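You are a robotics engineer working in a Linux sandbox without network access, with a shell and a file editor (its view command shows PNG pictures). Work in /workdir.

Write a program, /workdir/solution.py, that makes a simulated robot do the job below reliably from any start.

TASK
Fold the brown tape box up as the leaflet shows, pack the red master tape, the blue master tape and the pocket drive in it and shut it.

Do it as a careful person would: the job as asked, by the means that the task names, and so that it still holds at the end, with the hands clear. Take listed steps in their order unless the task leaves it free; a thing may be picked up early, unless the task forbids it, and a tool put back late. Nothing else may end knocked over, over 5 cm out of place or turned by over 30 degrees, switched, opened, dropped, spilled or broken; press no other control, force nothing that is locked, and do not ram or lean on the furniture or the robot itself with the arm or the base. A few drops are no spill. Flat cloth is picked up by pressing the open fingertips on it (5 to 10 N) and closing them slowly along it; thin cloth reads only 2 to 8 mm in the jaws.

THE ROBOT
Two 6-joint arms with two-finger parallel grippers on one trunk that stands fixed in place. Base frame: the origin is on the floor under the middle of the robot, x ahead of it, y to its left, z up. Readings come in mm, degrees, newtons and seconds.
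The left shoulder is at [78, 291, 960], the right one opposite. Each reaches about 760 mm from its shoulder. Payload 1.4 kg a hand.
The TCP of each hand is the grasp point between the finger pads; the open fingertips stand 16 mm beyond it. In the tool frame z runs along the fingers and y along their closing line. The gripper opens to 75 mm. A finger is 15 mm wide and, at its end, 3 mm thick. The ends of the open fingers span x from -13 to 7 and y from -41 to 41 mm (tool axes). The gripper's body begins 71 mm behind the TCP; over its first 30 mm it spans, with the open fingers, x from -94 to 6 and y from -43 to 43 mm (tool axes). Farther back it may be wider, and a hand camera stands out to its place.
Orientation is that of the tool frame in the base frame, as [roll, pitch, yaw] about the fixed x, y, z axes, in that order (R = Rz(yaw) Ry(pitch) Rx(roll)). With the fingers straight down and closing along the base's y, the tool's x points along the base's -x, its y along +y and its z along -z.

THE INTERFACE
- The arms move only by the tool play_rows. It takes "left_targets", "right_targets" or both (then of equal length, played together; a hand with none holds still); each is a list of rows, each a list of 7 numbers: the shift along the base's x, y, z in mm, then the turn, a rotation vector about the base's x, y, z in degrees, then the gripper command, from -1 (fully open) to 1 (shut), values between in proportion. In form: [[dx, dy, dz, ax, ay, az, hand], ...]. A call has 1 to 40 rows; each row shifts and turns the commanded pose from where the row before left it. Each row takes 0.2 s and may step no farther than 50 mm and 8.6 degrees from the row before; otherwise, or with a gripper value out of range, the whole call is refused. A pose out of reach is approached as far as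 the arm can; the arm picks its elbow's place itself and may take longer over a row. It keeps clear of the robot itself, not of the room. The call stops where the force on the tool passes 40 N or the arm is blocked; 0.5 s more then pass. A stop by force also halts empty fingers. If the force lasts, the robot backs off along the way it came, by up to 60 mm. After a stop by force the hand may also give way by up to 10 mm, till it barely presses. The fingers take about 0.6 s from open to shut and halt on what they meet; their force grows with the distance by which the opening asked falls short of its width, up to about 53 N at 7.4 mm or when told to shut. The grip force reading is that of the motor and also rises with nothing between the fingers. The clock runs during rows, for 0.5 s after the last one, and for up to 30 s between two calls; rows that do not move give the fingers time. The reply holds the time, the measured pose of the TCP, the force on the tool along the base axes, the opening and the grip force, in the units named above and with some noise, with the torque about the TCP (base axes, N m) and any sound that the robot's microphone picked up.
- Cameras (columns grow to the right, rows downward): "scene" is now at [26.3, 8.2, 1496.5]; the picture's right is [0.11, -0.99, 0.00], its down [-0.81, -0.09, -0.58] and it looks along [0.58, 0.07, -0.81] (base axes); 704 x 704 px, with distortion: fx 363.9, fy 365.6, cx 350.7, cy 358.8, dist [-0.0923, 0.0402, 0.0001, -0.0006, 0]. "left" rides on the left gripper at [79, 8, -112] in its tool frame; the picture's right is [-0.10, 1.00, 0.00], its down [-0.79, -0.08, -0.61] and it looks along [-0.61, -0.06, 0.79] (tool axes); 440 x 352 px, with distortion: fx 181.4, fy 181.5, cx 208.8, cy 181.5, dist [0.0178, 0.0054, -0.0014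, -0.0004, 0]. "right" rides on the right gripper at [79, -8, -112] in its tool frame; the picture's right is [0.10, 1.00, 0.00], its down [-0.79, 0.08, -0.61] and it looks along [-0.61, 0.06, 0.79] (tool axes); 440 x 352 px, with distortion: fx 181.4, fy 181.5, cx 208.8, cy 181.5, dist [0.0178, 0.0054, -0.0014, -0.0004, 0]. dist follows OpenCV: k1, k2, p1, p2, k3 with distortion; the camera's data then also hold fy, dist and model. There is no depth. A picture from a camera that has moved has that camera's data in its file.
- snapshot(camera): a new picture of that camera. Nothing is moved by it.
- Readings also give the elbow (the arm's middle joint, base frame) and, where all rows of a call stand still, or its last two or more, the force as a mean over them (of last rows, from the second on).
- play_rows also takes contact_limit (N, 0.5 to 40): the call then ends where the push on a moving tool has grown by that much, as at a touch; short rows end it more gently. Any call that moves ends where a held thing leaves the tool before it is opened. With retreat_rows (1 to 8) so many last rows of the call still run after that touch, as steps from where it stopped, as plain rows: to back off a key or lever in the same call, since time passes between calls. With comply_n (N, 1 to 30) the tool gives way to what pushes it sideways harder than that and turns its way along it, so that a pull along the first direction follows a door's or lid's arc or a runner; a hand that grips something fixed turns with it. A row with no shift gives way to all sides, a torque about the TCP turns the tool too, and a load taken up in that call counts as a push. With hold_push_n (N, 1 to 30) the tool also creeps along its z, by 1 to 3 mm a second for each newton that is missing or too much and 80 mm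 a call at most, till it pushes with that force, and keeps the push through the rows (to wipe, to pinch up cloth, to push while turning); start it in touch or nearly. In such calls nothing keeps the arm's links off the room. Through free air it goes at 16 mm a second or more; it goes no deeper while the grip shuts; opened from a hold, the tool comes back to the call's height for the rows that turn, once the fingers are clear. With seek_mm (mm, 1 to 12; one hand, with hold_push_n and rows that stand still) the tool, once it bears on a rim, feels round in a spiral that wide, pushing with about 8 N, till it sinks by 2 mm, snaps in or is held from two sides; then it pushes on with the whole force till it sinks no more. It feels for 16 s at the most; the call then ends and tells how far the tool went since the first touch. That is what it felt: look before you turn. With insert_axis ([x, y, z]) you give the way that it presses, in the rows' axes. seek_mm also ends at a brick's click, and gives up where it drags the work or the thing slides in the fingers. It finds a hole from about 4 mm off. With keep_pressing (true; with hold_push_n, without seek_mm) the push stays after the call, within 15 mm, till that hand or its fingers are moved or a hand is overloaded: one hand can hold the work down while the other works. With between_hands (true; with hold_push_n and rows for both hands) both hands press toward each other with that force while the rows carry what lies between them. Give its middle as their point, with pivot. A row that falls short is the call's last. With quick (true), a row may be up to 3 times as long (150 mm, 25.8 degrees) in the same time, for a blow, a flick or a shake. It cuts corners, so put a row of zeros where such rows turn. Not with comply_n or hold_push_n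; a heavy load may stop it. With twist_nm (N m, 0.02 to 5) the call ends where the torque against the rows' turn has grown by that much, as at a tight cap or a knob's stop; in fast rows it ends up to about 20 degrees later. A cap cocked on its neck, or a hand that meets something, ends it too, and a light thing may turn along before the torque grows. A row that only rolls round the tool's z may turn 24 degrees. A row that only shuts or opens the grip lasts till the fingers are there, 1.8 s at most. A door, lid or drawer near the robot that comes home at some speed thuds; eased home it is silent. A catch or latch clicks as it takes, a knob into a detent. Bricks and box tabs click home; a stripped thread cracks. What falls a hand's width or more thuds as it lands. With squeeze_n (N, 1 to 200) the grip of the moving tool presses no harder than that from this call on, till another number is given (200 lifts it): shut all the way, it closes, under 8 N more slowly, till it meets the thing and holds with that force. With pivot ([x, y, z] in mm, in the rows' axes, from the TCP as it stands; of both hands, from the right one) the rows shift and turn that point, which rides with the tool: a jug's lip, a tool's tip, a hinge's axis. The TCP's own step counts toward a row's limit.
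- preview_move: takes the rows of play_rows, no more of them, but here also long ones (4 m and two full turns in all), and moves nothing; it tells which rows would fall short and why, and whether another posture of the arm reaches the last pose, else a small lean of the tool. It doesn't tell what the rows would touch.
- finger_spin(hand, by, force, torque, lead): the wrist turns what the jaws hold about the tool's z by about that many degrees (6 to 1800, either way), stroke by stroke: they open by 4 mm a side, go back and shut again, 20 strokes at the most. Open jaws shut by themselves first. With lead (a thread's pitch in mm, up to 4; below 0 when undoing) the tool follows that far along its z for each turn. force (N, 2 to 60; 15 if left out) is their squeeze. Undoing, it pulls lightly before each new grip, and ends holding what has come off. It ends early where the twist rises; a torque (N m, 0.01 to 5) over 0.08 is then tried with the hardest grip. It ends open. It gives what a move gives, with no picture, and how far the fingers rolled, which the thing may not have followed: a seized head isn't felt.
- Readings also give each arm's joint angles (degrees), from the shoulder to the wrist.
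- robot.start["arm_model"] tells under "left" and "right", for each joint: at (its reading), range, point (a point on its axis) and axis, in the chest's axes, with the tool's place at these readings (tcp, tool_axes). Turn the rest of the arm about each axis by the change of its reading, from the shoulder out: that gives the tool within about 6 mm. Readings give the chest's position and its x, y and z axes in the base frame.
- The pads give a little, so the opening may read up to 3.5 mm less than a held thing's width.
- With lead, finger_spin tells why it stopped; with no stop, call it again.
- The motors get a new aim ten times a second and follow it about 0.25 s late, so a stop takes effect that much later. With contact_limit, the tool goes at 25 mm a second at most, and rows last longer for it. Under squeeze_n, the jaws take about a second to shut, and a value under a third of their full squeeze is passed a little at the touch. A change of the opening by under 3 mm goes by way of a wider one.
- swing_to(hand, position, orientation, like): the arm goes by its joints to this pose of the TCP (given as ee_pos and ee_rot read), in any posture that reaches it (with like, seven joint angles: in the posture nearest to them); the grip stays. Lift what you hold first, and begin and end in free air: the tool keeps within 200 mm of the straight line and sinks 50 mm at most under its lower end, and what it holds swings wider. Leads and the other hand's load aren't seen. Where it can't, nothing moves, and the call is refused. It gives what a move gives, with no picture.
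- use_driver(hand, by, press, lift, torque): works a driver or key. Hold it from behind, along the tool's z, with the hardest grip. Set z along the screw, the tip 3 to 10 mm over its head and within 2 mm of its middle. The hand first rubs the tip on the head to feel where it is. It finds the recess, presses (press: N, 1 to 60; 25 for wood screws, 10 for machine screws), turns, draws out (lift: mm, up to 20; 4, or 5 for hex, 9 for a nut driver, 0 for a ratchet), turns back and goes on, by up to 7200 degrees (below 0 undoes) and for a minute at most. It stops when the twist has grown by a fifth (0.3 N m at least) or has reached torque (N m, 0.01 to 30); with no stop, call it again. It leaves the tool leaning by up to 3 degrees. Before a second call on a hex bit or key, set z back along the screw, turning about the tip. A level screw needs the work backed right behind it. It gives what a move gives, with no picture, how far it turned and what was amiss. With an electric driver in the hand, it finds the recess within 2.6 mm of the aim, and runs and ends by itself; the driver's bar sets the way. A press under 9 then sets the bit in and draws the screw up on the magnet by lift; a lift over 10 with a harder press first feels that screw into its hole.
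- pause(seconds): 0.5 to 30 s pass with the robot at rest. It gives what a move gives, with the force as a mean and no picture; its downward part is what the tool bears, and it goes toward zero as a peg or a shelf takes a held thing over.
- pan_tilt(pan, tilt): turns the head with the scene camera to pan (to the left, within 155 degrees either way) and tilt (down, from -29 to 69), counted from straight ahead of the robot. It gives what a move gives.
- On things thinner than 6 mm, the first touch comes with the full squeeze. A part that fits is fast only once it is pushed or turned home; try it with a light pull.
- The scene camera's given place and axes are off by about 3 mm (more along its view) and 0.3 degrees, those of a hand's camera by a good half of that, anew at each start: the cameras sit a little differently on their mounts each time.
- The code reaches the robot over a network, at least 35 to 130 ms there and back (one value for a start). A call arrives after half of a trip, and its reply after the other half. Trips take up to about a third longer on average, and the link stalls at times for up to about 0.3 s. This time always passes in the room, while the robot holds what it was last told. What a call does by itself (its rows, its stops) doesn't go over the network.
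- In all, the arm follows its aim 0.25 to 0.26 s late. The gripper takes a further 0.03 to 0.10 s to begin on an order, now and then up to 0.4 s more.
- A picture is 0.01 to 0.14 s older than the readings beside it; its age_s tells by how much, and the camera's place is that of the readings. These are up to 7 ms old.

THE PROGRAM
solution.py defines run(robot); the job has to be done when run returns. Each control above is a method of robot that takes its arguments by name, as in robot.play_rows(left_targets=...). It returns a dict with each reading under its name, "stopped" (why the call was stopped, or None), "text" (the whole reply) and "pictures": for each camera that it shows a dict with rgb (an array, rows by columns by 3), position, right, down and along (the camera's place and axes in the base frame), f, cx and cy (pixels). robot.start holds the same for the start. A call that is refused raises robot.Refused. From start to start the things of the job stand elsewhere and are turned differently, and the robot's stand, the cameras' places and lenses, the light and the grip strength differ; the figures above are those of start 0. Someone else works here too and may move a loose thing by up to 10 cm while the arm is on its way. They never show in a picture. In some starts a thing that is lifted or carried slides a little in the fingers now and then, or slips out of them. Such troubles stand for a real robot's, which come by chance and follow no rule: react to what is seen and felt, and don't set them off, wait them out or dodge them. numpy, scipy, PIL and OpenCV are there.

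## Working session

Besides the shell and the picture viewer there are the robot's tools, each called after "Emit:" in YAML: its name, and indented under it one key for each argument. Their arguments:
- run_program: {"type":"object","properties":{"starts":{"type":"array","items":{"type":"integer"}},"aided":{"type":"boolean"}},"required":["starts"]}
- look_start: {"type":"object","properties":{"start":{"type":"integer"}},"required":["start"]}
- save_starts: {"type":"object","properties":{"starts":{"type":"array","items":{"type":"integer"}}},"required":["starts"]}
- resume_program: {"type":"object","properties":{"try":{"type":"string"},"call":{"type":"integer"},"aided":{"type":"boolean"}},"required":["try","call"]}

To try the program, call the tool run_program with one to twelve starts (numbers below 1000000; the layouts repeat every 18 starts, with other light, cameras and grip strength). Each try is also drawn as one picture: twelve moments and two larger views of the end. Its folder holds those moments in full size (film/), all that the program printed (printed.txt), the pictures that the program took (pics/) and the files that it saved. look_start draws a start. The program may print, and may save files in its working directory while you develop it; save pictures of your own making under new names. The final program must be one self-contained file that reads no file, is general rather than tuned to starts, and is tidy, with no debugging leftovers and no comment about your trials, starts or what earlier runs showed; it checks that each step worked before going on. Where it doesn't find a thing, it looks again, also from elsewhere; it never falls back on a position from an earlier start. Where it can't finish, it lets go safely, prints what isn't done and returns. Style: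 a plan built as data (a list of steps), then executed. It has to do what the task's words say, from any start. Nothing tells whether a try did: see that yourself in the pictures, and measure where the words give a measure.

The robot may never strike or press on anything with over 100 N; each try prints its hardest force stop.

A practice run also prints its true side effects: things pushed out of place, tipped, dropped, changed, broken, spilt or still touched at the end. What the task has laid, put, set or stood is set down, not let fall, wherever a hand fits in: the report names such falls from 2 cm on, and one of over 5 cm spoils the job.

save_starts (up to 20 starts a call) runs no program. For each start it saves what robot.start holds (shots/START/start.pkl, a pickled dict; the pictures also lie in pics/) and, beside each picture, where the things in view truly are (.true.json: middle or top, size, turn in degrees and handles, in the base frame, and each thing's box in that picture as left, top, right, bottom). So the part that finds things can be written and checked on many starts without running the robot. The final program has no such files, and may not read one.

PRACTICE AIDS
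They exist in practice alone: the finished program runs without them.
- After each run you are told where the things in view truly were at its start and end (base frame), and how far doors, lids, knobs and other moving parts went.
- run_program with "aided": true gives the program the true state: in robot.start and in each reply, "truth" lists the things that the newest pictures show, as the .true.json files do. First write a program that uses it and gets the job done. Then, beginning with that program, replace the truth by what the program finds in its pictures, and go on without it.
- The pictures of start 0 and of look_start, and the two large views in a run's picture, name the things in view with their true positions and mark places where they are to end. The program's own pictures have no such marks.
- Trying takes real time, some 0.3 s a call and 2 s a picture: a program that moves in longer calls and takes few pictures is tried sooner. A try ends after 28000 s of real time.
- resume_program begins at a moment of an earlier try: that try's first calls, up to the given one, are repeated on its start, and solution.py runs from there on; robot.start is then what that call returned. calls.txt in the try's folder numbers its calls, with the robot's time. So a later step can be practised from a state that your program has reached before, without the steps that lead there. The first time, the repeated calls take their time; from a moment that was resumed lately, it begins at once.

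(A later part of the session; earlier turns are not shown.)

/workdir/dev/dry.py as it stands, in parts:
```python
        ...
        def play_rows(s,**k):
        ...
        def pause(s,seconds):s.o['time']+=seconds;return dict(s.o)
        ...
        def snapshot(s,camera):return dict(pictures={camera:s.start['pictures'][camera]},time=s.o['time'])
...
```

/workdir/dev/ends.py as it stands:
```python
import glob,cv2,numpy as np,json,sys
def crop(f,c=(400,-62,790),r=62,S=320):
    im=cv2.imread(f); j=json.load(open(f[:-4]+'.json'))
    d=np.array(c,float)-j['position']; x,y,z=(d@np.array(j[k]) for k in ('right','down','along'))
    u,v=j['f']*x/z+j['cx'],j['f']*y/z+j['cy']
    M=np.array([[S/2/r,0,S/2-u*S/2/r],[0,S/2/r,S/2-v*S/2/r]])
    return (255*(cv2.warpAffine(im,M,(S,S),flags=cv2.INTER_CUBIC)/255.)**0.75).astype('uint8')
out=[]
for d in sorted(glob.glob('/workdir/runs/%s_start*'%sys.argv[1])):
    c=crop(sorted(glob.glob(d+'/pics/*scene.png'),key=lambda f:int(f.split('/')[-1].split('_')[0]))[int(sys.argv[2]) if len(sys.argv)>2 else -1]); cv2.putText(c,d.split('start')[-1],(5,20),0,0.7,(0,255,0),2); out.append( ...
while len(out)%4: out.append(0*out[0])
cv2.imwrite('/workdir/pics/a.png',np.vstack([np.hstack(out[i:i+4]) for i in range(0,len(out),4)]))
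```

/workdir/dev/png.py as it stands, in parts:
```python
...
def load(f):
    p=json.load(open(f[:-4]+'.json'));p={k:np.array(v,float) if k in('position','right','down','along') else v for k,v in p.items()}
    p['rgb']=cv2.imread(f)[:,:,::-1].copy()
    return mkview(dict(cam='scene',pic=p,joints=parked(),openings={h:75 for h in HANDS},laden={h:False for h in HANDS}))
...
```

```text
truly, at the start (base frame, mm): brown tape box middle [537.0, 145.0, 751.0], turned 27.0 degrees; master tape middle [456.0, -270.0, 758.0], turned -42.0 degrees; brown tape box inside top [537.0, 146.0, 753.0], turned 27.0 degrees; master tape middle [650.0, -115.0, 758.0], turned -119.0 degrees; pocket drive middle [450.0, -161.0, 758.0], turned 171.0 degrees; brown tape box left side middle [433.0, 91.0, 751.0], turned to 0.0 degrees (shut 90.0, open 0.0); brown tape box left back ear middle [378.0, 199.0, 751.0], turned to 0.0 degrees (shut 90.0, open 0.0); brown tape box left front ear middle [490.0, -18.0, 751.0], turned to -0.0 degrees (shut 90.0, open 0.0); brown tape box left lid wing middle [331.0, 311.0, 751.0], turned to 0.0 degrees (shut 90.0, open 0.0); brown tape box back wall middle [481.0, 253.0, 751.0], turned to -0.0 degrees (shut 90.0, open 0.0); brown tape box front wall middle [594.0, 36.0, 751.0], turned to -0.0 degrees (shut 90.0, open 0.0); brown tape box lid middle [427.0, 357.0, 751.0], turned to 0.0 degrees (shut 90.0, open 0.0); brown tape box wall top middle [607.0, 11.0, 751.0], turned to -0.0 degrees (shut 90.0, open 0.0); brown tape box inner wall middle [620.0, -15.0, 751.0], turned to -0.0 degrees (shut 90.0, open 0.0); brown tape box right side middle [641.0, 199.0, 751.0], turned to 0.0 degrees (shut 90.0, open 0.0); brown tape box right back ear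 middle [585.0, 307.0, 751.0], turned to 0.0 degrees (shut 90.0, open 0.0)
truly, at the end (base frame, mm): brown tape box middle [402.0, -62.0, 751.0], turned 0.0 degrees; master tape middle [440.0, -94.0, 761.0], turned 88.0 degrees; brown tape box inside top [402.0, -60.0, 753.0], turned 0.0 degrees; master tape middle [361.0, -97.0, 761.0], turned -90.0 degrees; pocket drive middle [394.0, -12.0, 761.0], turned 179.0 degrees; brown tape box wall top middle [402.0, -156.0, 803.0], turned to 88.2 degrees (shut 90.0, open 0.0); brown tape box front wall middle [402.0, -159.0, 777.0], turned to 89.4 degrees (shut 90.0, open 0.0); brown tape box inner wall middle [402.0, -152.0, 778.0], turned to 91.0 degrees (shut 90.0, open 0.0); brown tape box lid flap middle [402.0, -147.0, 775.0], turned to 85.5 degrees (shut 90.0, open 0.0)
truly, parts that move: brown tape box left side turns from 90 (shut) to 0 (open) degrees: 0 at the start, 0 to 143.3 on the way, 89.6 at the end; brown tape box left back ear turns from 90 (shut) to 0 (open) degrees: 0 at the start, -19.2 to 165 on the way, 89.9 at the end; brown tape box left front ear turns from 90 (shut) to 0 (open) degrees: -0 at the start, -19.2 to 151.8 on the way, 89.6 at the end; brown tape box left lid wing turns from 90 (shut) to 0 (open) degrees: 0 at the start, 0 to 162.7 on the way, 92.8 at the end; brown tape box back wall turns from 90 (shut) to 0 (open) degrees: -0 at the start, -1.3 to 87.8 on the way, 87.7 at the end; brown tape box front wall turns from 90 (shut) to 0 (open) degrees: -0 at the start, -2 to 90.9 on the way, 89.4 at the end; brown tape box lid turns from 90 (shut) to 0 (open) degrees: 0 at the start, -1 to 94.4 on the way, 94.3 at the end; brown tape box wall top turns from 90 (shut) to 0 (open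) degrees: -0 at the start, -0.2 to 98.2 on the way, 88.2 at the end
trouble: the lid does not stay shut
The box is folded, packed and shut.

start 232: the program ran to its end; ended at 1094 s after 570 calls; force stops 0; side effects: none; picture: runs/079_start232/film.png
truly, at the start (base frame, mm): brown tape box middle [425.0, 139.0, 751.0], turned 21.0 degrees; master tape middle [351.0, -312.0, 758.0], turned -113.0 degrees; brown tape box inside top [424.0, 140.0, 753.0], turned 21.0 degrees; master tape middle [351.0, -173.0, 758.0], turned 123.0 degrees; pocket drive middle [569.0, -156.0, 758.0], turned -60.0 degrees; brown tape box left side middle [316.0, 96.0, 751.0], turned to 0.0 degrees (shut 90.0, open 0.0); brown tape box left front ear middle [361.0, -18.0, 751.0], turned to -0.0 degrees (shut 90.0, open 0.0); brown tape box left back ear middle [272.0, 209.0, 751.0], turned to 0.0 degrees (shut 90.0, open 0.0); brown tape box front wall middle [470.0, 25.0, 751.0], turned to -0.0 degrees (shut 90.0, open 0.0); brown tape box back wall middle [381.0, 252.0, 751.0], turned to -0.0 degrees (shut 90.0, open 0.0); brown tape box wall top middle [480.0, -2.0, 751.0], turned to -0.0 degrees (shut 90.0, open 0.0); brown tape box inner wall middle [491.0, -29.0, 751.0], turned to 0.0 degrees (shut 90.0, open 0.0); brown tape box left lid wing middle [237.0, 326.0, 751.0], turned to 0.0 degrees (shut 90.0, open 0.0); brown tape box right side middle [534.0, 181.0, 751.0], turned to 0.0 degrees (shut 90.0, open 0.0); brown tape box lid middle [338.0, 361.0, 751.0], turned to 0.0 degrees (shut 90.0, open 0.0); brown tape box right front ear middle [579.0, 67.0, 751.0], turned to -0.0 degrees (shut 90.0, open 0.0)
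truly, at the end (base frame, mm): brown tape box middle [394.0, -65.0, 751.0], turned 0.0 degrees; master tape middle [429.0, -95.0, 761.0], turned -90.0 degrees; brown tape box inside top [394.0, -63.0, 753.0], turned 0.0 degrees; master tape middle [348.0, -102.0, 761.0], turned -94.0 degrees; pocket drive middle [379.0, -24.0, 761.0], turned 178.0 degrees; brown tape box wall top middle [394.0, -158.0, 802.0], turned to 91.0 degrees (shut 90.0, open 0.0); brown tape box front wall middle [394.0, -161.0, 777.0], turned to 89.4 degrees (shut 90.0, open 0.0); brown tape box inner wall middle [394.0, -154.0, 777.0], turned to 88.2 degrees (shut 90.0, open 0.0); brown tape box lid flap middle [394.0, -150.0, 776.0], turned to 85.8 degrees (shut 90.0, open 0.0)
truly, parts that move: brown tape box left side turns from 90 (shut) to 0 (open) degrees: 0 at the start, 0 to 139.4 on the way, 89.6 at the end; brown tape box left front ear turns from 90 (shut) to 0 (open) degrees: -0 at the start, -11 to 151.6 on the way, 89.6 at the end; brown tape box left back ear turns from 90 (shut) to 0 (open) degrees: 0 at the start, -11 to 164.7 on the way, 92.3 at the end; brown tape box front wall turns from 90 (shut) to 0 (open) degrees: -0 at the start, -3.9 to 91 on the way, 89.4 at the end; brown tape box back wall turns from 90 (shut) to 0 (open) degrees: -0 at the start, -0.8 to 1.2 on the way, 0 at the end; brown tape box wall top turns from 90 (shut) to 0 (open) degrees: -0 at the start, -0.2 to 98.2 on the way, 91 at the end; brown tape box inner wall turns from 90 (shut) to 0 (open) degrees: 0 at the start, 0 to 109.5 on the way, 88.2 at the end; brown tape box left lid wing turns from 90 (shut) to 0 (open) degrees: 0 at the start, 0 to 163.6 on the way, 93.4 at the end
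The box is folded, packed and shut.

start 233: the program ran to its end; ended at 1290 s after 638 calls; force stops 0; side effects: none; picture: runs/079_start233/film.png
truly, at the start (base frame, mm): brown tape box middle [497.0, 71.0, 751.0], turned 4.0 degrees; master tape middle [485.0, -302.0, 758.0], turned -7.0 degrees; brown tape box inside top [496.0, 73.0, 753.0], turned 4.0 degrees; master tape middle [592.0, -222.0, 758.0], turned 120.0 degrees; pocket drive middle [731.0, -131.0, 758.0], turned 126.0 degrees; brown tape box left side middle [380.0, 63.0, 751.0], turned to 0.0 degrees (shut 90.0, open 0.0); brown tape box left back ear middle [372.0, 185.0, 751.0], turned to 0.0 degrees (shut 90.0, open 0.0); brown tape box back wall middle [488.0, 193.0, 751.0], turned to -0.0 degrees (shut 90.0, open 0.0); brown tape box left front ear middle [388.0, -59.0, 751.0], turned to -0.0 degrees (shut 90.0, open 0.0); brown tape box left lid wing middle [373.0, 306.0, 751.0], turned to 0.0 degrees (shut 90.0, open 0.0); brown tape box lid middle [480.0, 310.0, 751.0], turned to 0.0 degrees (shut 90.0, open 0.0); brown tape box front wall middle [505.0, -51.0, 751.0], turned to -0.0 degrees (shut 90.0, open 0.0); brown tape box wall top middle [507.0, -79.0, 751.0], turned to -0.0 degrees (shut 90.0, open 0.0); brown tape box inner wall middle [509.0, -108.0, 751.0], turned to 0.0 degrees (shut 90.0, open 0.0); brown tape box right side middle [613.0, 79.0, 751.0], turned to 0.0 degrees (shut 90.0, open 0.0); brown tape box right back ear middle [605.0, 201.0, 751.0], turned to 0.0 degrees (shut 90.0, open 0.0)
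truly, at the end (base frame, mm): brown tape box middle [424.0, -62.0, 751.0], turned 0.0 degrees; master tape middle [459.0, -94.0, 761.0], turned 88.0 degrees; brown tape box inside top [424.0, -60.0, 753.0], turned 0.0 degrees; master tape middle [381.0, -93.0, 761.0], turned 92.0 degrees; pocket drive middle [418.0, -11.0, 761.0], turned 178.0 degrees; brown tape box wall top middle [423.0, -155.0, 803.0], turned to 89.6 degrees (shut 90.0, open 0.0); brown tape box front wall middle [423.0, -158.0, 777.0], turned to 89.4 degrees (shut 90.0, open 0.0); brown tape box inner wall middle [423.0, -151.0, 777.0], turned to 89.6 degrees (shut 90.0, open 0.0); brown tape box lid flap middle [423.0, -147.0, 775.0], turned to 85.4 degrees (shut 90.0, open 0.0)
truly, parts that move: brown tape box left side turns from 90 (shut) to 0 (open) degrees: 0 at the start, 0 to 137.1 on the way, 89.6 at the end; brown tape box left back ear turns from 90 (shut) to 0 (open) degrees: 0 at the start, -5.1 to 164.4 on the way, 93.3 at the end; brown tape box back wall turns from 90 (shut) to 0 (open) degrees: -0 at the start, -1.1 to 1.2 on the way, 0 at the end; brown tape box left front ear turns from 90 (shut) to 0 (open) degrees: -0 at the start, -5.2 to 152.4 on the way, 89.6 at the end; brown tape box left lid wing turns from 90 (shut) to 0 (open) degrees: 0 at the start, 0 to 163.2 on the way, 92.5 at the end; brown tape box lid turns from 90 (shut) to 0 (open) degrees: 0 at the start, -1.3 to 94.4 on the way, 94.4 at the end; brown tape box front wall turns from 90 (shut) to 0 (open) degrees: -0 at the start, -4.5 to 91.2 on the way, 89.4 at the end; brown tape box wall top turns from 90 (shut) to 0 (open) degrees: -0 at the start, -0.3 to 98.3 on the way, 89.6 at the end
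The box is folded, packed and shut.

start 234: the program ran to its end; ended at 1372 s after 703 calls; force stops 0; side effects: none; picture: runs/079_start234/film.png
truly, at the start (base frame, mm): brown tape box middle [473.0, 196.0, 751.0], turned -17.0 degrees; master tape middle [379.0, -229.0, 758.0], turned -100.0 degrees; brown tape box inside top [474.0, 197.0, 753.0], turned -17.0 degrees; master tape middle [735.0, -82.0, 758.0], turned -60.0 degrees; pocket drive middle [519.0, -97.0, 758.0], turned 22.0 degrees; brown tape box left front ear middle [325.0, 113.0, 751.0], turned to -0.0 degrees (shut 90.0, open 0.0); brown tape box left side middle [361.0, 230.0, 751.0], turned to 0.0 degrees (shut 90.0, open 0.0); brown tape box front wall middle [437.0, 79.0, 751.0], turned to -0.0 degrees (shut 90.0, open 0.0); brown tape box wall top middle [428.0, 51.0, 751.0], turned to 0.0 degrees (shut 90.0, open 0.0); brown tape box inner wall middle [420.0, 24.0, 751.0], turned to 0.0 degrees (shut 90.0, open 0.0); brown tape box left back ear middle [398.0, 347.0, 751.0], turned to 0.0 degrees (shut 90.0, open 0.0); brown tape box right front ear middle [548.0, 44.0, 751.0], turned to -0.0 degrees (shut 90.0, open 0.0); brown tape box right side middle [585.0, 161.0, 751.0], turned to 0.0 degrees (shut 90.0, open 0.0); brown tape box back wall middle [509.0, 312.0, 751.0], turned to -0.0 degrees (shut 90.0, open 0.0); brown tape box right back ear middle [621.0, 277.0, 751.0], turned to 0.0 degrees (shut 90.0, open 0.0); brown tape box left lid wing middle [443.0, 459.0, 751.0], turned to 0.0 degrees (shut 90.0, open 0.0)
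truly, at the end (base frame, mm): brown tape box middle [398.0, -68.0, 751.0], turned 0.0 degrees; master tape middle [433.0, -101.0, 761.0], turned -90.0 degrees; brown tape box inside top [398.0, -66.0, 753.0], turned 0.0 degrees; master tape middle [358.0, -101.0, 761.0], turned 90.0 degrees; pocket drive middle [388.0, -19.0, 761.0], turned 0.0 degrees; brown tape box wall top middle [397.0, -162.0, 803.0], turned to 88.2 degrees (shut 90.0, open 0.0); brown tape box front wall middle [397.0, -165.0, 777.0], turned to 89.4 degrees (shut 90.0, open 0.0); brown tape box inner wall middle [397.0, -158.0, 778.0], turned to 91.0 degrees (shut 90.0, open 0.0); brown tape box lid flap middle [397.0, -153.0, 775.0], turned to 85.4 degrees (shut 90.0, open 0.0); brown tape box left side middle [306.0, -68.0, 777.0], turned to 89.6 degrees (shut 90.0, open 0.0); brown tape box right front ear middle [460.0, -162.0, 777.0], turned to 89.6 degrees (shut 90.0, open 0.0); brown tape box left lid wing middle [311.0, -64.0, 779.0], turned to 92.0 degrees (shut 90.0, open 0.0)
truly, parts that move: brown tape box left front ear turns from 90 (shut) to 0 (open) degrees: -0 at the start, -8.9 to 151.7 on the way, 89.6 at the end; brown tape box left side turns from 90 (shut) to 0 (open) degrees: 0 at the start, 0 to 138.9 on the way, 89.6 at the end; brown tape box front wall turns from 90 (shut) to 0 (open) degrees: -0 at the start, -4.5 to 90.6 on the way, 89.4 at the end; brown tape box wall top turns from 90 (shut) to 0 (open) degrees: 0 at the start, -0.3 to 98.1 on the way, 88.2 at the end; brown tape box inner wall turns from 90 (shut) to 0 (open) degrees: 0 at the start, -0.1 to 108.2 on the way, 91 at the end; brown tape box left back ear turns from 90 (shut) to 0 (open) degrees: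 0 at the start, -8.8 to 164.4 on the way, 92.4 at the end; brown tape box right front ear turns from 90 (shut) to 0 (open) degrees: -0 at the start, -39.3 to 148.7 on the way, 89.6 at the end; brown tape box right side turns from 90 (shut) to 0 (open) degrees: 0 at the start, 0 to 149.6 on the way, 89.6 at the end
The box is folded, packed and shut.

start 235: the program ran to its end; ended at 1167 s after 590 calls; force stops 1, the hardest at 40 N; side effects: none; picture: runs/079_start235/film.png
truly, at the start (base frame, mm): brown tape box middle [331.0, 238.0, 751.0], turned -1.0 degrees; master tape middle [309.0, -217.0, 758.0], turned -99.0 degrees; brown tape box inside top [331.0, 239.0, 753.0], turned -1.0 degrees; master tape middle [509.0, -84.0, 758.0], turned -125.0 degrees; pocket drive middle [659.0, -80.0, 758.0], turned -162.0 degrees; brown tape box left front ear middle [211.0, 118.0, 751.0], turned to -0.0 degrees (shut 90.0, open 0.0); brown tape box wall top middle [328.0, 87.0, 751.0], turned to -0.0 degrees (shut 90.0, open 0.0); brown tape box front wall middle [328.0, 115.0, 751.0], turned to -0.0 degrees (shut 90.0, open 0.0); brown tape box inner wall middle [327.0, 58.0, 751.0], turned to 0.0 degrees (shut 90.0, open 0.0); brown tape box left side middle [214.0, 241.0, 751.0], turned to 0.0 degrees (shut 90.0, open 0.0); brown tape box right front ear middle [445.0, 112.0, 751.0], turned to -0.0 degrees (shut 90.0, open 0.0); brown tape box right side middle [448.0, 235.0, 751.0], turned to 0.0 degrees (shut 90.0, open 0.0); brown tape box left back ear middle [217.0, 362.0, 751.0], turned to 0.0 degrees (shut 90.0, open 0.0); brown tape box back wall middle [334.0, 360.0, 751.0], turned to -0.0 degrees (shut 90.0, open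 0.0); brown tape box right back ear middle [451.0, 357.0, 751.0], turned to 0.0 degrees (shut 90.0, open 0.0)
truly, at the end (base frame, mm): brown tape box middle [403.0, -64.0, 751.0], turned -1.0 degrees; master tape middle [438.0, -97.0, 761.0], turned -89.0 degrees; brown tape box inside top [403.0, -63.0, 753.0], turned -1.0 degrees; master tape middle [360.0, -93.0, 761.0], turned -90.0 degrees; pocket drive middle [395.0, -16.0, 761.0], turned -179.0 degrees; brown tape box wall top middle [402.0, -158.0, 803.0], turned to 88.9 degrees (shut 90.0, open 0.0); brown tape box front wall middle [402.0, -161.0, 777.0], turned to 89.4 degrees (shut 90.0, open 0.0); brown tape box inner wall middle [402.0, -154.0, 778.0], turned to 90.3 degrees (shut 90.0, open 0.0); brown tape box lid flap middle [402.0, -150.0, 775.0], turned to 85.4 degrees (shut 90.0, open 0.0); brown tape box right front ear middle [464.0, -159.0, 777.0], turned to 89.6 degrees (shut 90.0, open 0.0); brown tape box left side middle [311.0, -64.0, 777.0], turned to 89.6 degrees (shut 90.0, open 0.0)
truly, parts that move: brown tape box left front ear turns from 90 (shut) to 0 (open) degrees: -0 at the start, -18.3 to 151.3 on the way, 89.6 at the end; brown tape box wall top turns from 90 (shut) to 0 (open) degrees: -0 at the start, -0.2 to 98.2 on the way, 88.9 at the end; brown tape box front wall turns from 90 (shut) to 0 (open) degrees: -0 at the start, -6.5 to 90.8 on the way, 89.4 at the end; brown tape box inner wall turns from 90 (shut) to 0 (open) degrees: 0 at the start, 0 to 110.9 on the way, 90.3 at the end; brown tape box left side turns from 90 (shut) to 0 (open) degrees: 0 at the start, 0 to 142.9 on the way, 89.6 at the end; brown tape box right front ear turns from 90 (shut)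 to 0 (open) degrees: -0 at the start, -18.3 to 147.6 on the way, 89.6 at the end; brown tape box right side turns from 90 (shut) to 0 (open) degrees: 0 at the start, 0 to 142.7 on the way, 89.6 at the end; brown tape box left back ear turns from 90 (shut) to 0 (open) degrees: 0 at the start, -18.3 to 164.3 on the way, 92.6 at the end
The box is folded, packed and shut.

start 236: the program ran to its end; ended at 1130 s after 582 calls; force stops 0; side effects: none; picture: runs/079_start236/film.png
truly, at the start (base frame, mm): brown tape box middle [396.0, 18.0, 751.0], turned 31.0 degrees; master tape middle [401.0, -340.0, 758.0], turned -48.0 degrees; brown tape box inside top [395.0, 19.0, 753.0], turned 31.0 degrees; master tape middle [438.0, -197.0, 761.0], turned -91.0 degrees; pocket drive middle [609.0, -185.0, 758.0], turned 33.0 degrees; brown tape box left back ear middle [234.0, 63.0, 751.0], turned to 0.0 degrees (shut 90.0, open 0.0); brown tape box left side middle [295.0, -42.0, 751.0], turned to 0.0 degrees (shut 90.0, open 0.0); brown tape box back wall middle [334.0, 123.0, 751.0], turned to -0.0 degrees (shut 90.0, open 0.0); brown tape box left front ear middle [358.0, -147.0, 751.0], turned to 0.0 degrees (shut 90.0, open 0.0); brown tape box left lid wing middle [180.0, 172.0, 751.0], turned to 0.0 degrees (shut 90.0, open 0.0); brown tape box lid middle [274.0, 224.0, 751.0], turned to 0.0 degrees (shut 90.0, open 0.0); brown tape box right back ear middle [435.0, 182.0, 751.0], turned to 0.0 degrees (shut 90.0, open 0.0); brown tape box front wall middle [459.0, -87.0, 752.0], turned to 0.0 degrees (shut 90.0, open 0.0); brown tape box right side middle [497.0, 78.0, 752.0], turned to -0.0 degrees (shut 90.0, open 0.0); brown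 tape box inner wall middle [488.0, -137.0, 751.0], turned to -0.0 degrees (shut 90.0, open 0.0); brown tape box wall top middle [473.0, -112.0, 752.0], turned to -0.0 degrees (shut 90.0, open 0.0)
truly, at the end (base frame, mm): brown tape box middle [398.0, -58.0, 751.0], turned 0.0 degrees; master tape middle [435.0, -91.0, 761.0], turned 92.0 degrees; brown tape box inside top [398.0, -56.0, 753.0], turned 0.0 degrees; master tape middle [358.0, -91.0, 761.0], turned -90.0 degrees; pocket drive middle [392.0, -6.0, 761.0], turned 0.0 degrees; brown tape box wall top middle [399.0, -151.0, 803.0], turned to 88.6 degrees (shut 90.0, open 0.0); brown tape box front wall middle [399.0, -155.0, 777.0], turned to 89.4 degrees (shut 90.0, open 0.0); brown tape box inner wall middle [399.0, -148.0, 778.0], turned to 90.6 degrees (shut 90.0, open 0.0); brown tape box lid flap middle [399.0, -143.0, 775.0], turned to 85.7 degrees (shut 90.0, open 0.0); brown tape box right front ear middle [461.0, -151.0, 777.0], turned to 89.6 degrees (shut 90.0, open 0.0)
truly, parts that move: brown tape box left back ear turns from 90 (shut) to 0 (open) degrees: 0 at the start, -37.1 to 164.5 on the way, 92.5 at the end; brown tape box left side turns from 90 (shut) to 0 (open) degrees: 0 at the start, 0 to 149.2 on the way, 89.6 at the end; brown tape box back wall turns from 90 (shut) to 0 (open) degrees: -0 at the start, -1.2 to 1.7 on the way, 0 at the end; brown tape box left front ear turns from 90 (shut) to 0 (open) degrees: 0 at the start, -37.2 to 151.9 on the way, 89.6 at the end; brown tape box left lid wing turns from 90 (shut) to 0 (open) degrees: 0 at the start, 0 to 162.4 on the way, 93.4 at the end; brown tape box lid turns from 90 (shut) to 0 (open) degrees: 0 at the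 start, -1.2 to 94.3 on the way, 94.2 at the end; brown tape box right back ear turns from 90 (shut) to 0 (open) degrees: 0 at the start, -31 to 155.3 on the way, 88 at the end; brown tape box front wall turns from 90 (shut) to 0 (open) degrees: 0 at the start, -5.1 to 90.8 on the way, 89.4 at the end
The box is folded, packed and shut.

start 237: the program ran to its end; ended at 1169 s after 609 calls; force stops 3, the hardest at 40 N; side effects: none; picture: runs/079_start237/film.png
truly, at the start (base frame, mm): brown tape box middle [503.0, 188.0, 751.0], turned 8.0 degrees; master tape middle [390.0, -104.0, 758.0], turned 150.0 degrees; brown tape box inside top [503.0, 189.0, 753.0], turned 8.0 degrees; master tape middle [473.0, -275.0, 758.0], turned 6.0 degrees; pocket drive middle [512.0, -102.0, 758.0], turned -81.0 degrees; brown tape box left side middle [387.0, 172.0, 751.0], turned to 0.0 degrees (shut 90.0, open 0.0); brown tape box left front ear middle [403.0, 51.0, 751.0], turned to -0.0 degrees (shut 90.0, open 0.0); brown tape box left back ear middle [371.0, 293.0, 751.0], turned to 0.0 degrees (shut 90.0, open 0.0); brown tape box front wall middle [519.0, 66.0, 751.0], turned to -0.0 degrees (shut 90.0, open 0.0); brown tape box back wall middle [487.0, 309.0, 751.0], turned to -0.0 degrees (shut 90.0, open 0.0); brown tape box wall top middle [523.0, 38.0, 751.0], turned to -0.0 degrees (shut 90.0, open 0.0); brown tape box inner wall middle [527.0, 10.0, 751.0], turned to -0.0 degrees (shut 90.0, open 0.0); brown tape box left lid wing middle [365.0, 414.0, 751.0], turned to 0.0 degrees (shut 90.0, open 0.0); brown tape box right side middle [619.0, 203.0, 751.0], turned to 0.0 degrees (shut 90.0, open 0.0); brown tape box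 lid middle [472.0, 425.0, 751.0], turned to 0.0 degrees (shut 90.0, open 0.0); brown tape box right front ear middle [635.0, 81.0, 751.0], turned to -0.0 degrees (shut 90.0, open 0.0)
truly, at the end (base frame, mm): brown tape box middle [397.0, -61.0, 751.0], turned 0.0 degrees; master tape middle [432.0, -93.0, 761.0], turned -89.0 degrees; brown tape box inside top [397.0, -59.0, 753.0], turned 0.0 degrees; master tape middle [355.0, -92.0, 761.0], turned 94.0 degrees; pocket drive middle [389.0, -14.0, 761.0], turned -1.0 degrees; brown tape box wall top middle [396.0, -155.0, 803.0], turned to 89.0 degrees (shut 90.0, open 0.0); brown tape box front wall middle [396.0, -158.0, 777.0], turned to 89.4 degrees (shut 90.0, open 0.0); brown tape box inner wall middle [396.0, -151.0, 778.0], turned to 90.2 degrees (shut 90.0, open 0.0); brown tape box lid flap middle [396.0, -146.0, 775.0], turned to 85.4 degrees (shut 90.0, open 0.0); brown tape box right front ear middle [458.0, -155.0, 777.0], turned to 89.6 degrees (shut 90.0, open 0.0)
truly, parts that move: brown tape box left side turns from 90 (shut) to 0 (open) degrees: 0 at the start, 0 to 142 on the way, 89.6 at the end; brown tape box left front ear turns from 90 (shut) to 0 (open) degrees: -0 at the start, -12.1 to 152 on the way, 89.6 at the end; brown tape box left back ear turns from 90 (shut) to 0 (open) degrees: 0 at the start, -12.4 to 164.9 on the way, 92.7 at the end; brown tape box front wall turns from 90 (shut) to 0 (open) degrees: -0 at the start, -1.3 to 91 on the way, 89.4 at the end; brown tape box back wall turns from 90 (shut) to 0 (open) degrees: -0 at the start, -2.1 to 1.4 on the way, 0 at the end; brown tape box wall top turns from 90 (shut) to 0 (open) degrees: -0 at the start, -0.3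 to 98.1 on the way, 89 at the end; brown tape box inner wall turns from 90 (shut) to 0 (open) degrees: -0 at the start, -0 to 108.7 on the way, 90.2 at the end; brown tape box left lid wing turns from 90 (shut) to 0 (open) degrees: 0 at the start, 0 to 164.8 on the way, 95.1 at the end
trouble: a move was stopped: stopped in row 5 (right hand): the held thing left the tool; the commanded pose is now the measured one
The box is folded, packed and shut.

start 238: the program ran to its end; ended at 1153 s after 616 calls; force stops 6, the hardest at 40 N; side effects: none; picture: runs/079_start238/film.png
truly, at the start (base frame, mm): brown tape box middle [394.0, 42.0, 752.0], turned 13.0 degrees; master tape middle [416.0, -272.0, 758.0], turned -10.0 degrees; brown tape box inside top [394.0, 43.0, 753.0], turned 13.0 degrees; master tape middle [473.0, -385.0, 758.0], turned -96.0 degrees; pocket drive middle [329.0, -387.0, 758.0], turned -90.0 degrees; brown tape box left side middle [280.0, 16.0, 752.0], turned to -0.0 degrees (shut 90.0, open 0.0); brown tape box left front ear middle [306.0, -103.0, 752.0], turned to -0.0 degrees (shut 90.0, open 0.0); brown tape box left back ear middle [253.0, 135.0, 752.0], turned to -0.0 degrees (shut 90.0, open 0.0); brown tape box front wall middle [420.0, -78.0, 752.0], turned to -0.0 degrees (shut 90.0, open 0.0); brown tape box wall top middle [427.0, -106.0, 752.0], turned to -0.0 degrees (shut 90.0, open 0.0); brown tape box back wall middle [367.0, 161.0, 752.0], turned to -0.1 degrees (shut 90.0, open 0.0); brown tape box inner wall middle [433.0, -134.0, 752.0], turned to 0.0 degrees (shut 90.0, open 0.0); brown tape box right side middle [508.0, 67.0, 752.0], turned to -0.0 degrees (shut 90.0, open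 0.0); brown tape box left lid wing middle [237.0, 256.0, 752.0], turned to 0.0 degrees (shut 90.0, open 0.0); brown tape box right front ear middle [535.0, -52.0, 752.0], turned to -0.0 degrees (shut 90.0, open 0.0); brown tape box right back ear middle [482.0, 186.0, 752.0], turned to -0.0 degrees (shut 90.0, open 0.0)
truly, at the end (base frame, mm): brown tape box middle [406.0, -59.0, 751.0], turned 0.0 degrees; master tape middle [441.0, -94.0, 761.0], turned 88.0 degrees; brown tape box inside top [406.0, -58.0, 753.0], turned 0.0 degrees; master tape middle [365.0, -94.0, 761.0], turned -90.0 degrees; pocket drive middle [407.0, -9.0, 761.0], turned -1.0 degrees; brown tape box wall top middle [406.0, -153.0, 803.0], turned to 88.1 degrees (shut 90.0, open 0.0); brown tape box front wall middle [405.0, -156.0, 777.0], turned to 89.4 degrees (shut 90.0, open 0.0); brown tape box inner wall middle [406.0, -149.0, 778.0], turned to 91.1 degrees (shut 90.0, open 0.0); brown tape box lid flap middle [406.0, -145.0, 775.0], turned to 85.4 degrees (shut 90.0, open 0.0); brown tape box left side middle [314.0, -59.0, 777.0], turned to 90.0 degrees (shut 90.0, open 0.0); brown tape box right front ear middle [468.0, -153.0, 777.0], turned to 89.6 degrees (shut 90.0, open 0.0); brown tape box left lid wing middle [320.0, -55.0, 779.0], turned to 92.5 degrees (shut 90.0, open 0.0)
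truly, parts that move: brown tape box left side turns from 90 (shut) to 0 (open) degrees: -0 at the start, -0 to 147.6 on the way, 90 at the end; brown tape box left front ear turns from 90 (shut) to 0 (open) degrees: -0 at the start, -30.5 to 152.7 on the way, 89.6 at the end; brown tape box left back ear turns from 90 (shut) to 0 (open) degrees: -0 at the start, -30.5 to 164.4 on the way, 92.4 at the end; brown tape box front wall turns from 90 (shut) to 0 (open) degrees: -0 at the start, -5.1 to 90.9 on the way, 89.4 at the end; brown tape box wall top turns from 90 (shut) to 0 (open) degrees: -0 at the start, -0.2 to 98.4 on the way, 88.1 at the end; brown tape box back wall turns from 90 (shut) to 0 (open) degrees: -0.1 at the start, -0.9 to 1.5 on the way, 0 at the end; brown tape box inner wall turns from 90 (shut) to 0 (open) degrees: 0 at the start, 0 to 109.6 on the way, 91.1 at the end; brown tape box right side turns from 90 (shut) to 0 (open) degrees: -0 at the start, -0 to 144.9 on the way, 89.6 at the end
trouble: a move was stopped: stopped in row 1 (right hand): the held thing left the tool; the commanded pose is now the measured one
The box is folded, packed and shut.

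start 239: the program ran to its end; ended at 1307 s after 678 calls; force stops 1, the hardest at 40 N; side effects: none; picture: runs/079_start239/film.png
truly, at the start (base frame, mm): brown tape box middle [461.0, 178.0, 751.0], turned -19.0 degrees; master tape middle [380.0, -98.0, 758.0], turned 16.0 degrees; brown tape box inside top [461.0, 180.0, 753.0], turned -19.0 degrees; master tape middle [622.0, -43.0, 758.0], turned -172.0 degrees; pocket drive middle [559.0, -135.0, 758.0], turned -16.0 degrees; brown tape box left front ear middle [310.0, 101.0, 751.0], turned to -0.0 degrees (shut 90.0, open 0.0); brown tape box inner wall middle [402.0, 9.0, 751.0], turned to 0.0 degrees (shut 90.0, open 0.0); brown tape box left side middle [350.0, 217.0, 751.0], turned to 0.0 degrees (shut 90.0, open 0.0); brown tape box wall top middle [411.0, 36.0, 751.0], turned to 0.0 degrees (shut 90.0, open 0.0); brown tape box front wall middle [420.0, 63.0, 751.0], turned to -0.0 degrees (shut 90.0, open 0.0); brown tape box left back ear middle [390.0, 332.0, 751.0], turned to 0.0 degrees (shut 90.0, open 0.0); brown tape box right front ear middle [531.0, 24.0, 751.0], turned to -0.0 degrees (shut 90.0, open 0.0); brown tape box back wall middle [501.0, 294.0, 751.0], turned to -0.0 degrees (shut 90.0, open 0.0); brown tape box right side middle [571.0, 140.0, 751.0], turned to 0.0 degrees (shut 90.0, open 0.0); brown tape box right back ear middle [611.0, 255.0, 751.0], turned to 0.0 degrees (shut 90.0, open 0.0); brown tape box left lid wing middle [439.0, 443.0, 751.0], turned to 0.0 degrees (shut 90.0, open 0.0)
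truly, at the end (base frame, mm): brown tape box middle [397.0, -64.0, 751.0], turned 0.0 degrees; master tape middle [432.0, -99.0, 761.0], turned 90.0 degrees; brown tape box inside top [397.0, -63.0, 753.0], turned 0.0 degrees; master tape middle [356.0, -97.0, 761.0], turned -89.0 degrees; pocket drive middle [391.0, -16.0, 761.0], turned 0.0 degrees; brown tape box wall top middle [397.0, -158.0, 803.0], turned to 75.8 degrees (shut 90.0, open 0.0); brown tape box front wall middle [397.0, -161.0, 777.0], turned to 89.6 degrees (shut 90.0, open 0.0); brown tape box inner wall middle [397.0, -154.0, 779.0], turned to 103.2 degrees (shut 90.0, open 0.0); brown tape box lid flap middle [397.0, -150.0, 775.0], turned to 85.6 degrees (shut 90.0, open 0.0); brown tape box right front ear middle [459.0, -158.0, 777.0], turned to 89.6 degrees (shut 90.0, open 0.0); brown tape box left side middle [305.0, -65.0, 777.0], turned to 90.4 degrees (shut 90.0, open 0.0)
truly, parts that move: brown tape box left front ear turns from 90 (shut) to 0 (open) degrees: -0 at the start, -22.9 to 152 on the way, 89.6 at the end; brown tape box inner wall turns from 90 (shut) to 0 (open) degrees: 0 at the start, 0 to 130.3 on the way, 103.2 at the end; brown tape box left side turns from 90 (shut) to 0 (open) degrees: 0 at the start, 0 to 144.6 on the way, 90.4 at the end; brown tape box wall top turns from 90 (shut) to 0 (open) degrees: 0 at the start, -0.2 to 93.9 on the way, 75.8 at the end; brown tape box front wall turns from 90 (shut) to 0 (open) degrees: -0 at the start, -5.8 to 91.5 on the way, 89.6 at the end; brown tape box left back ear turns from 90 (shut) to 0 (open) degrees: 0 at the start, -22.9 to 164.3 on the way, 92.3 at the end; brown tape box right front ear turns from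 90 (shut) to 0 (open) degrees: -0 at the start, -0 to 150.9 on the way, 89.6 at the end; brown tape box back wall turns from 90 (shut) to 0 (open) degrees: -0 at the start, -2.1 to 90.6 on the way, 87.8 at the end
trouble: a move was stopped: stopped in row 2 (right hand): the force on the tool passed its limit at 40 N (the readings are from after the stop); the commanded pose is now the measured one
trouble: a move was stopped: stopped in row 12 (right hand): the held thing left the tool; the commanded pose is now the measured one
The box is folded, packed and shut.
```

```bash
cd /workdir; md5sum solution.py /tmp/solution_078.py runs/079_start239/solution.py; python3 dev/ends.py 079; cat dev/clk.py; head -5 runs/079_start239/calls.txt | cut -c1-220; grep -n -i "click\|thud\|stopped\|limit" runs/079_start239/calls.txt | cut -c1-220 | head -30; ls runs/079_start239/pics | grep png | tr '\n' ' '
```

```text
9ac3fce740d8b5da0e9f69511fd84511  solution.py
9ac3fce740d8b5da0e9f69511fd84511  /tmp/solution_078.py
9ac3fce740d8b5da0e9f69511fd84511  runs/079_start239/solution.py
import pickle,glob,sys,numpy as np
for f in sorted(sum([glob.glob('/workdir/runs/%s_*/log.pkl'%a) for a in sys.argv[1:]],[])):
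    L=pickle.load(open(f,'rb'));cur={};out=[];mx=0
    for n,(name,k,o) in enumerate(L):
        T={t['name'].replace('brown tape box','').strip():t for t in o.get('truth') or []}
        for q in ('wall top','inner wall','front wall'):
            if q in T: cur[q]=T[q]['now']
        mx=max(mx,cur.get('wall top',0))
        h=str(o.get('heard'))
        if 'click' in h: out.append('#%d x%d(%.0f/%.0f/%.0f)'%(n,h.count('click'),cur['front wall'],cur['wall top'],cur['inner wall']))
    print(f.split('/')[-2],'end %.0f/%.0f/%.0f max %.0f'%(cur.get('front wall',0),cur.get('wall top',0),cur.get('inner wall',0),mx),' '.join(out))
1 2.8 s play_rows
2 3.9 s pause
3 3.9 s snapshot
4 7.9 s play_rows
5 9.0 s pause
000_left.png 000_right.png 000_scene.png 003_scene.png 007_left.png 009_right.png 013_left.png 015_right.png 019_scene.png 022_scene.png 026_right.png 038_scene.png 042_right.png 052_scene.png 056_right.png 068_scene.png 072_right.png 081_scene.png 085_right.png 094_scene.png 097_right.png 109_scene.png 112_left.png 119_scene.png 122_scene.png 124_left.png 134_scene.png 136_left.png 147_scene.png 149_left.png 159_scene.png 161_left.png 164_left.png 170_scene.png 173_left.png 179_scene.png 182_left.png 189_scene.png 192_scene.png 194_left.png 204_scene.png 206_left.png 217_scene.png 219_left.png 229_scene.png 231_left.png 240_scene.png 242_left.png 245_left.png 250_scene.png 253_right.png 257_left.png 266_left.png 275_left.png 284_left.png 294_scene.png 297_right.png 300_left.png 306_left.png 348_scene.png 351_left.png 356_scene.png 359_left.png 364_right.png 410_scene.png 413_right.png 418_scene.png 421_right.png 426_scene.png 429_scene.png 431_left.png 440_scene.png 442_left.png 445_scene.png 447_left.png 456_scene.png 458_left.png 468_scene.png 470_left.png 479_scene.png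 481_left.png 489_scene.png 491_left.png 494_right.png 499_scene.png 502_scene.png 504_left.png 513_scene.png 515_left.png 525_scene.png 527_left.png 536_scene.png 538_left.png 546_scene.png 548_left.png 551_right.png 556_scene.png 559_scene.png 561_left.png 570_scene.png 572_left.png 582_scene.png 584_left.png 593_scene.png 595_left.png 598_right.png 603_scene.png 606_scene.png 609_right.png 622_scene.png 625_scene.png 628_right.png 636_right.png 641_right.png 644_scene.png 647_right.png 655_right.png 660_right.png 663_scene.png 666_right.png 674_right.png 679_right.png 682_right.png 687_right.png 692_scene.png 695_right.png 699_left.png 718_scene.png 
```

View /workdir/pics/a.png

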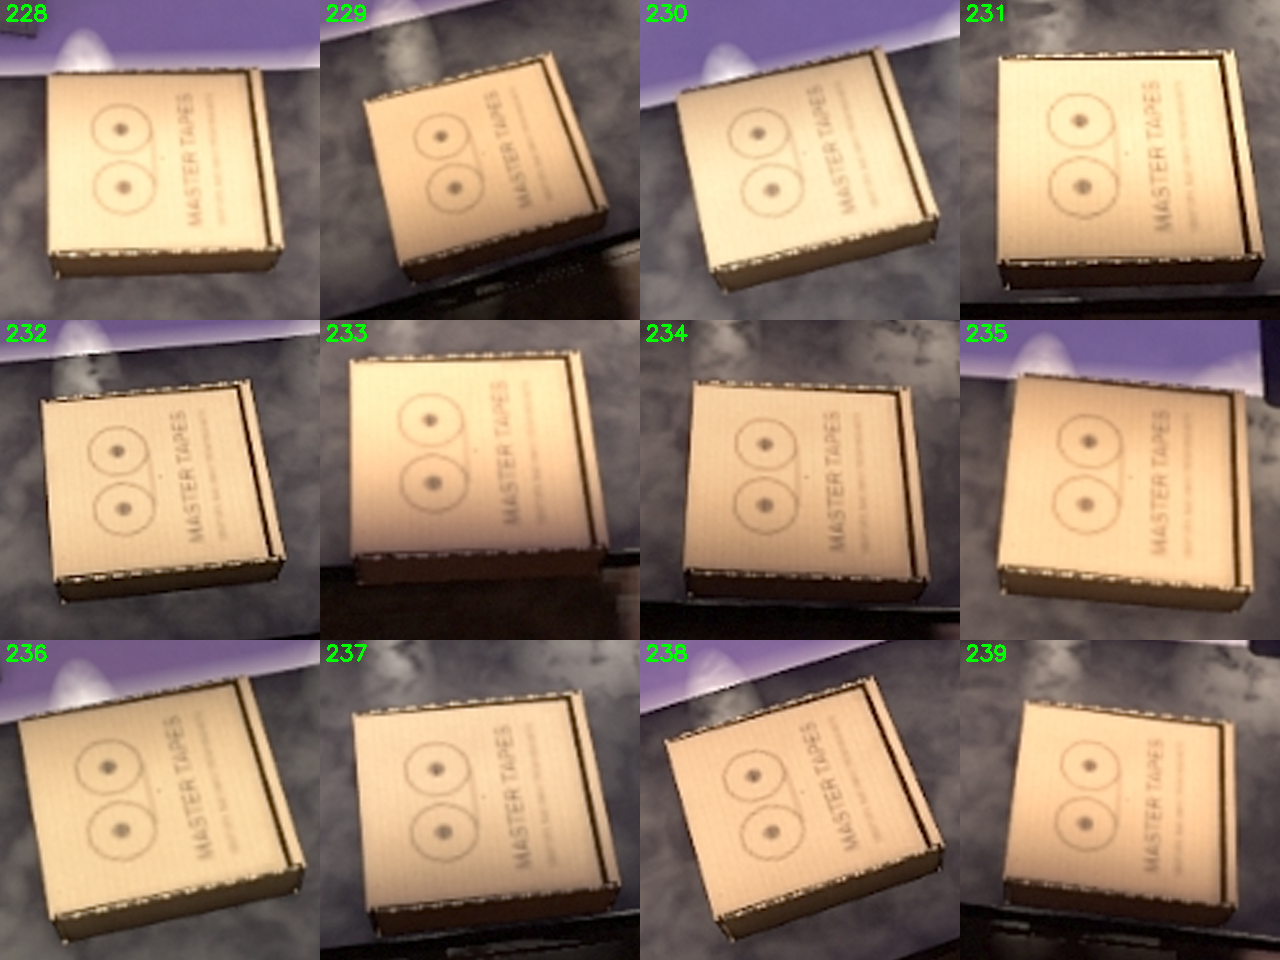

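```bash
cd /workdir; sed -n '280,400p' runs/079_start239/calls.txt | awk '{printf "%s:%s:%s ",$1,$2,substr($4,1,4)}'; echo; python3 - <<'E'
import cv2,numpy as np,json
d='runs/079_start239/pics/'
def crop(f,c,r=75,S=400):
    im=cv2.imread(f); j=json.load(open(f[:-4]+'.json'))
    q=np.array(c,float)-j['position']; x,y,z=(q@np.array(j[k]) for k in ('right','down','along'))
    u,v=j['f']*x/z+j['cx'],j['f']*y/z+j['cy']
    M=np.array([[S/2/r,0,S/2-u*S/2/r],[0,S/2/r,S/2-v*S/2/r]])
    return cv2.warpAffine(im,M,(440,352),flags=cv2.INTER_CUBIC)
out=[]
for n in ('294_scene','306_left','348_scene','364_right','410_scene','413_right','421_right','687_right','695_right'):
    im=crop(d+n+'.png',(400,90,780)) if 'scene' in n else cv2.imread(d+n+'.png')
    im=(255*(im/255.)**0.7).astype('uint8'); cv2.putText(im,n,(5,20),0,0.7,(0,255,0),2); out.append(im)
cv2.imwrite('pics/b.png',np.vstack([np.hstack(out[i:i+3]) for i in range(0,9,3)]))
E
ls runs/079_start239/film
```

```text
280:577.8:play 281:578.8:play 282:579.7:play 283:581.2:play 284:582.7:play 285:583.7:play 286:584.7:play 287:585.7:play 288:587.1:play 289:588.6:play 290:590.1:play 291:591.6:play 292:592.7:play 293:594.2:play 294:596.0:play 295:596.7:play 296:597.5:play 297:598.5:play 298:599.3:play 299:600.0:play 300:601.2:play 301:604.8:play 302:606.4:play 303:607.1:swin 304:608.0:swin 305:610.9:play 306:615.7:play 307:616.8:paus 308:616.8:snap 309:626.7:play 310:627.7:paus 311:627.8:snap 312:631.5:play 313:633.5:play 314:638.3:play 315:639.4:paus 316:639.4:snap 317:645.6:play 318:646.7:paus 319:646.8:snap 320:649.6:play 321:651.8:play 322:655.6:play 323:656.7:paus 324:656.8:snap 325:660.3:play 326:661.3:play 327:662.1:play 328:662.8:play 329:664.3:play 330:665.1:play 331:665.9:play 332:667.2:play 333:668.0:play 334:668.8:play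 335:670.3:play 336:671.0:play 337:671.8:play 338:673.3:play 339:674.1:play 340:674.9:play 341:676.2:play 342:677.0:play 343:677.7:play 344:679.9:play 345:681.8:play 346:683.2:play 347:685.0:play 348:687.2:play 349:688.5:play 350:689.9:play 351:691.8:play 352:694.0:play 353:695.4:play 354:697.3:play 355:699.1:play 356:701.3:play 357:702.7:play 358:704.1:play 359:705.9:play 360:707.0:play 361:709.3:play 362:713.1:play 363:714.2:play 364:715.2:play 365:717.2:play 366:722.0:play 367:723.1:paus 368:723.2:snap 369:732.6:play 370:733.7:paus 371:733.8:snap 372:739.1:play 373:741.1:play 374:745.1:play 375:746.2:paus 376:746.3:snap 377:753.6:play 378:754.7:paus 379:754.7:snap 380:759.6:play 381:761.6:play 382:765.0:play 383:766.1:paus 384:766.1:snap 385:771.7:play 386:772.8:paus 387:772.9:snap 388:774.1:paus 389:774.2:snap 390:776.0:play 391:777.8:play 392:779.2:play 393:782.2:play 394:786.2:play 395:790.0:play 396:791.2:play 397:792.2:paus 398:792.3:snap 399:793.7:paus 400:793.7:snap 
00_0s.png
01_83s.png
02_205s.png
03_394s.png
04_542s.png
05_746s.png
06_837s.png
07_906s.png
08_986s.png
09_1091s.png
10_1159s.png
11_1307s.png
```

View /workdir/pics/b.png

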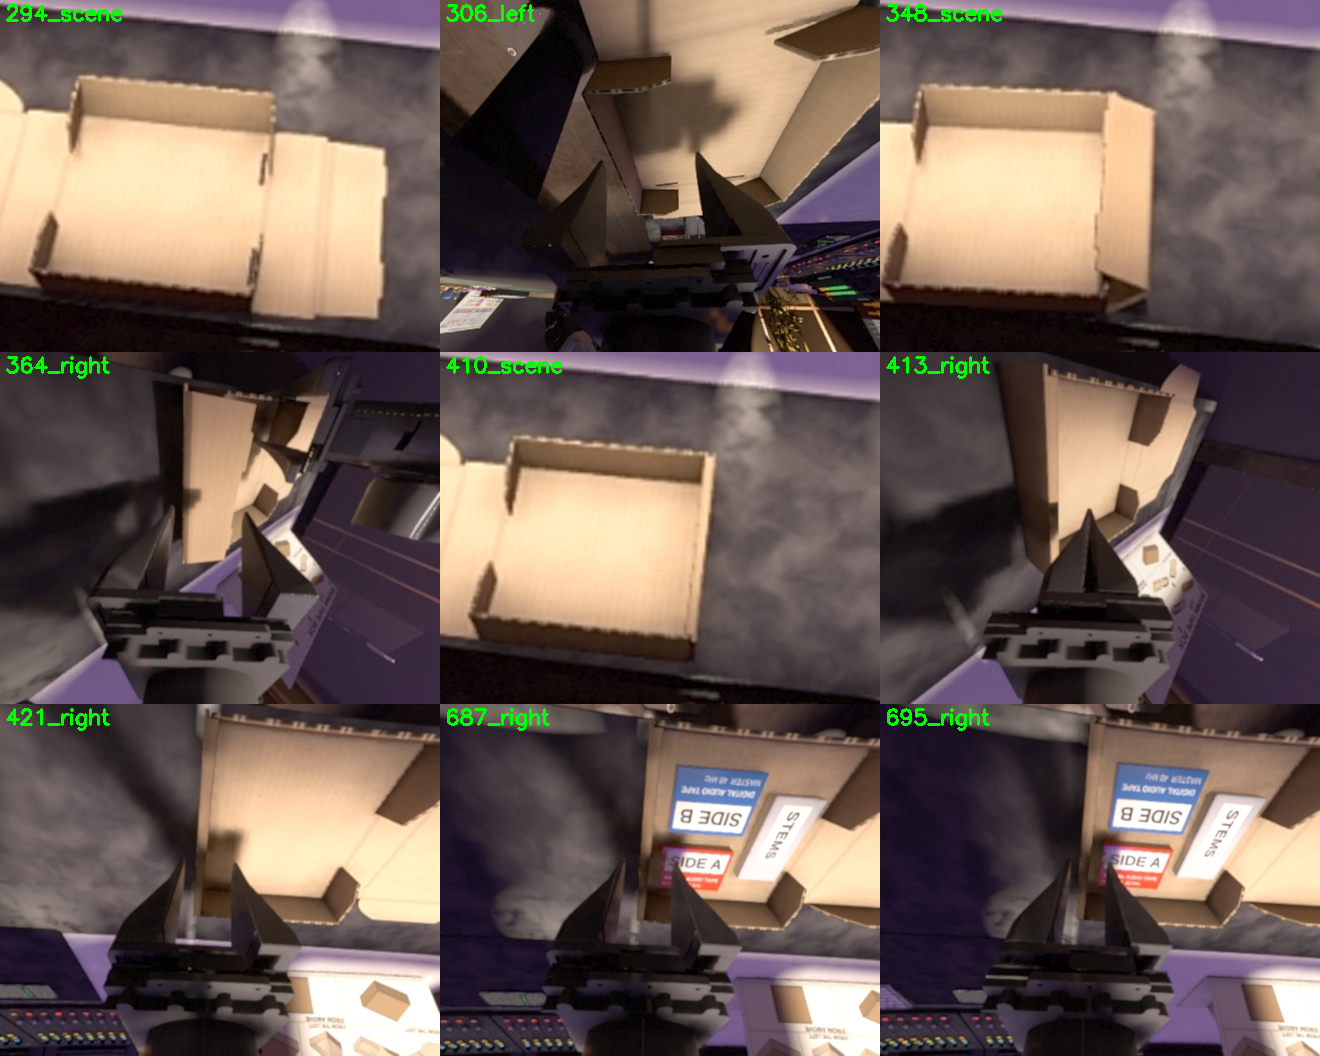

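```bash
cd /workdir; sed -n '250,280p' runs/079_start239/calls.txt | awk '{printf "%s:%s:%s ",$1,$2,substr($4,1,4)}'; echo; cat > solution.py <<'E'
import numpy as np
from scipy.spatial.transform import Rotation as Ro
def run(robot):
    last={}
    def show(tag,o):
        T={}
        for cam in ('scene','left','right'):
            for t in robot.snapshot(camera=cam).get('truth') or []: T[t['name'].replace('brown tape box','').strip()]=t
        last.update(T)
        print(tag,{k:round(T[k]['now'],1) for k in ('left side','right side','front wall','wall top','inner wall','left front ear','right front ear') if k in T},
              'rF',o['right_contact_force'],'rp',o['right_ee_pos'],'lw',o['left_grip_width'])
    o=robot.pause(seconds=0.5); show('stall',o)
    yaw=np.radians(last['']['yaw']); yb=np.array([-np.sin(yaw),np.cos(yaw),0]); xb=np.array([np.cos(yaw),np.sin(yaw),0])
    GL,GR=1-2*46/75,1-2*43/75
    def tilt(o,a):
        R=Ro.from_euler('xyz',o['left_ee_rot'],degrees=True).as_matrix()
        p=R@np.array([0,np.sign(R[:,1]@xb)*28,16])
        return robot.play_rows(left_targets=[[0,0,0,*(-a/4*yb).tolist(),GL]]*4,pivot=p.tolist())
    def repress():
        o=robot.play_rows(right_targets=[[0,0,10,0,0,0,GR]]*4); show('eased',o)
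        return robot.play_rows(right_targets=[[0,0,-10,0,0,0,GR]]*4+[[0,0,0,0,0,0,GR]]*2)
    o=tilt(o,2.5); show('tilt 2.5',o)
    o=repress(); show('pressed again',o)
    o=tilt(o,2.5); show('tilt 5',o)
    o=repress(); show('pressed again',o)
E
```

```text
250:519.4:play 251:521.5:play 252:530.1:play 253:531.3:play 254:535.1:play 255:536.9:play 256:540.6:play 257:541.7:paus 258:541.7:snap 259:546.0:play 260:547.1:paus 261:547.1:snap 262:550.5:play 263:551.5:paus 264:551.6:snap 265:554.5:play 266:555.9:play 267:557.7:play 268:561.7:play 269:562.8:paus 270:562.9:snap 271:565.8:play 272:568.0:play 273:571.4:play 274:572.3:play 275:573.1:play 276:573.9:play 277:574.6:play 278:575.8:play 279:576.8:play 280:577.8:play 
```

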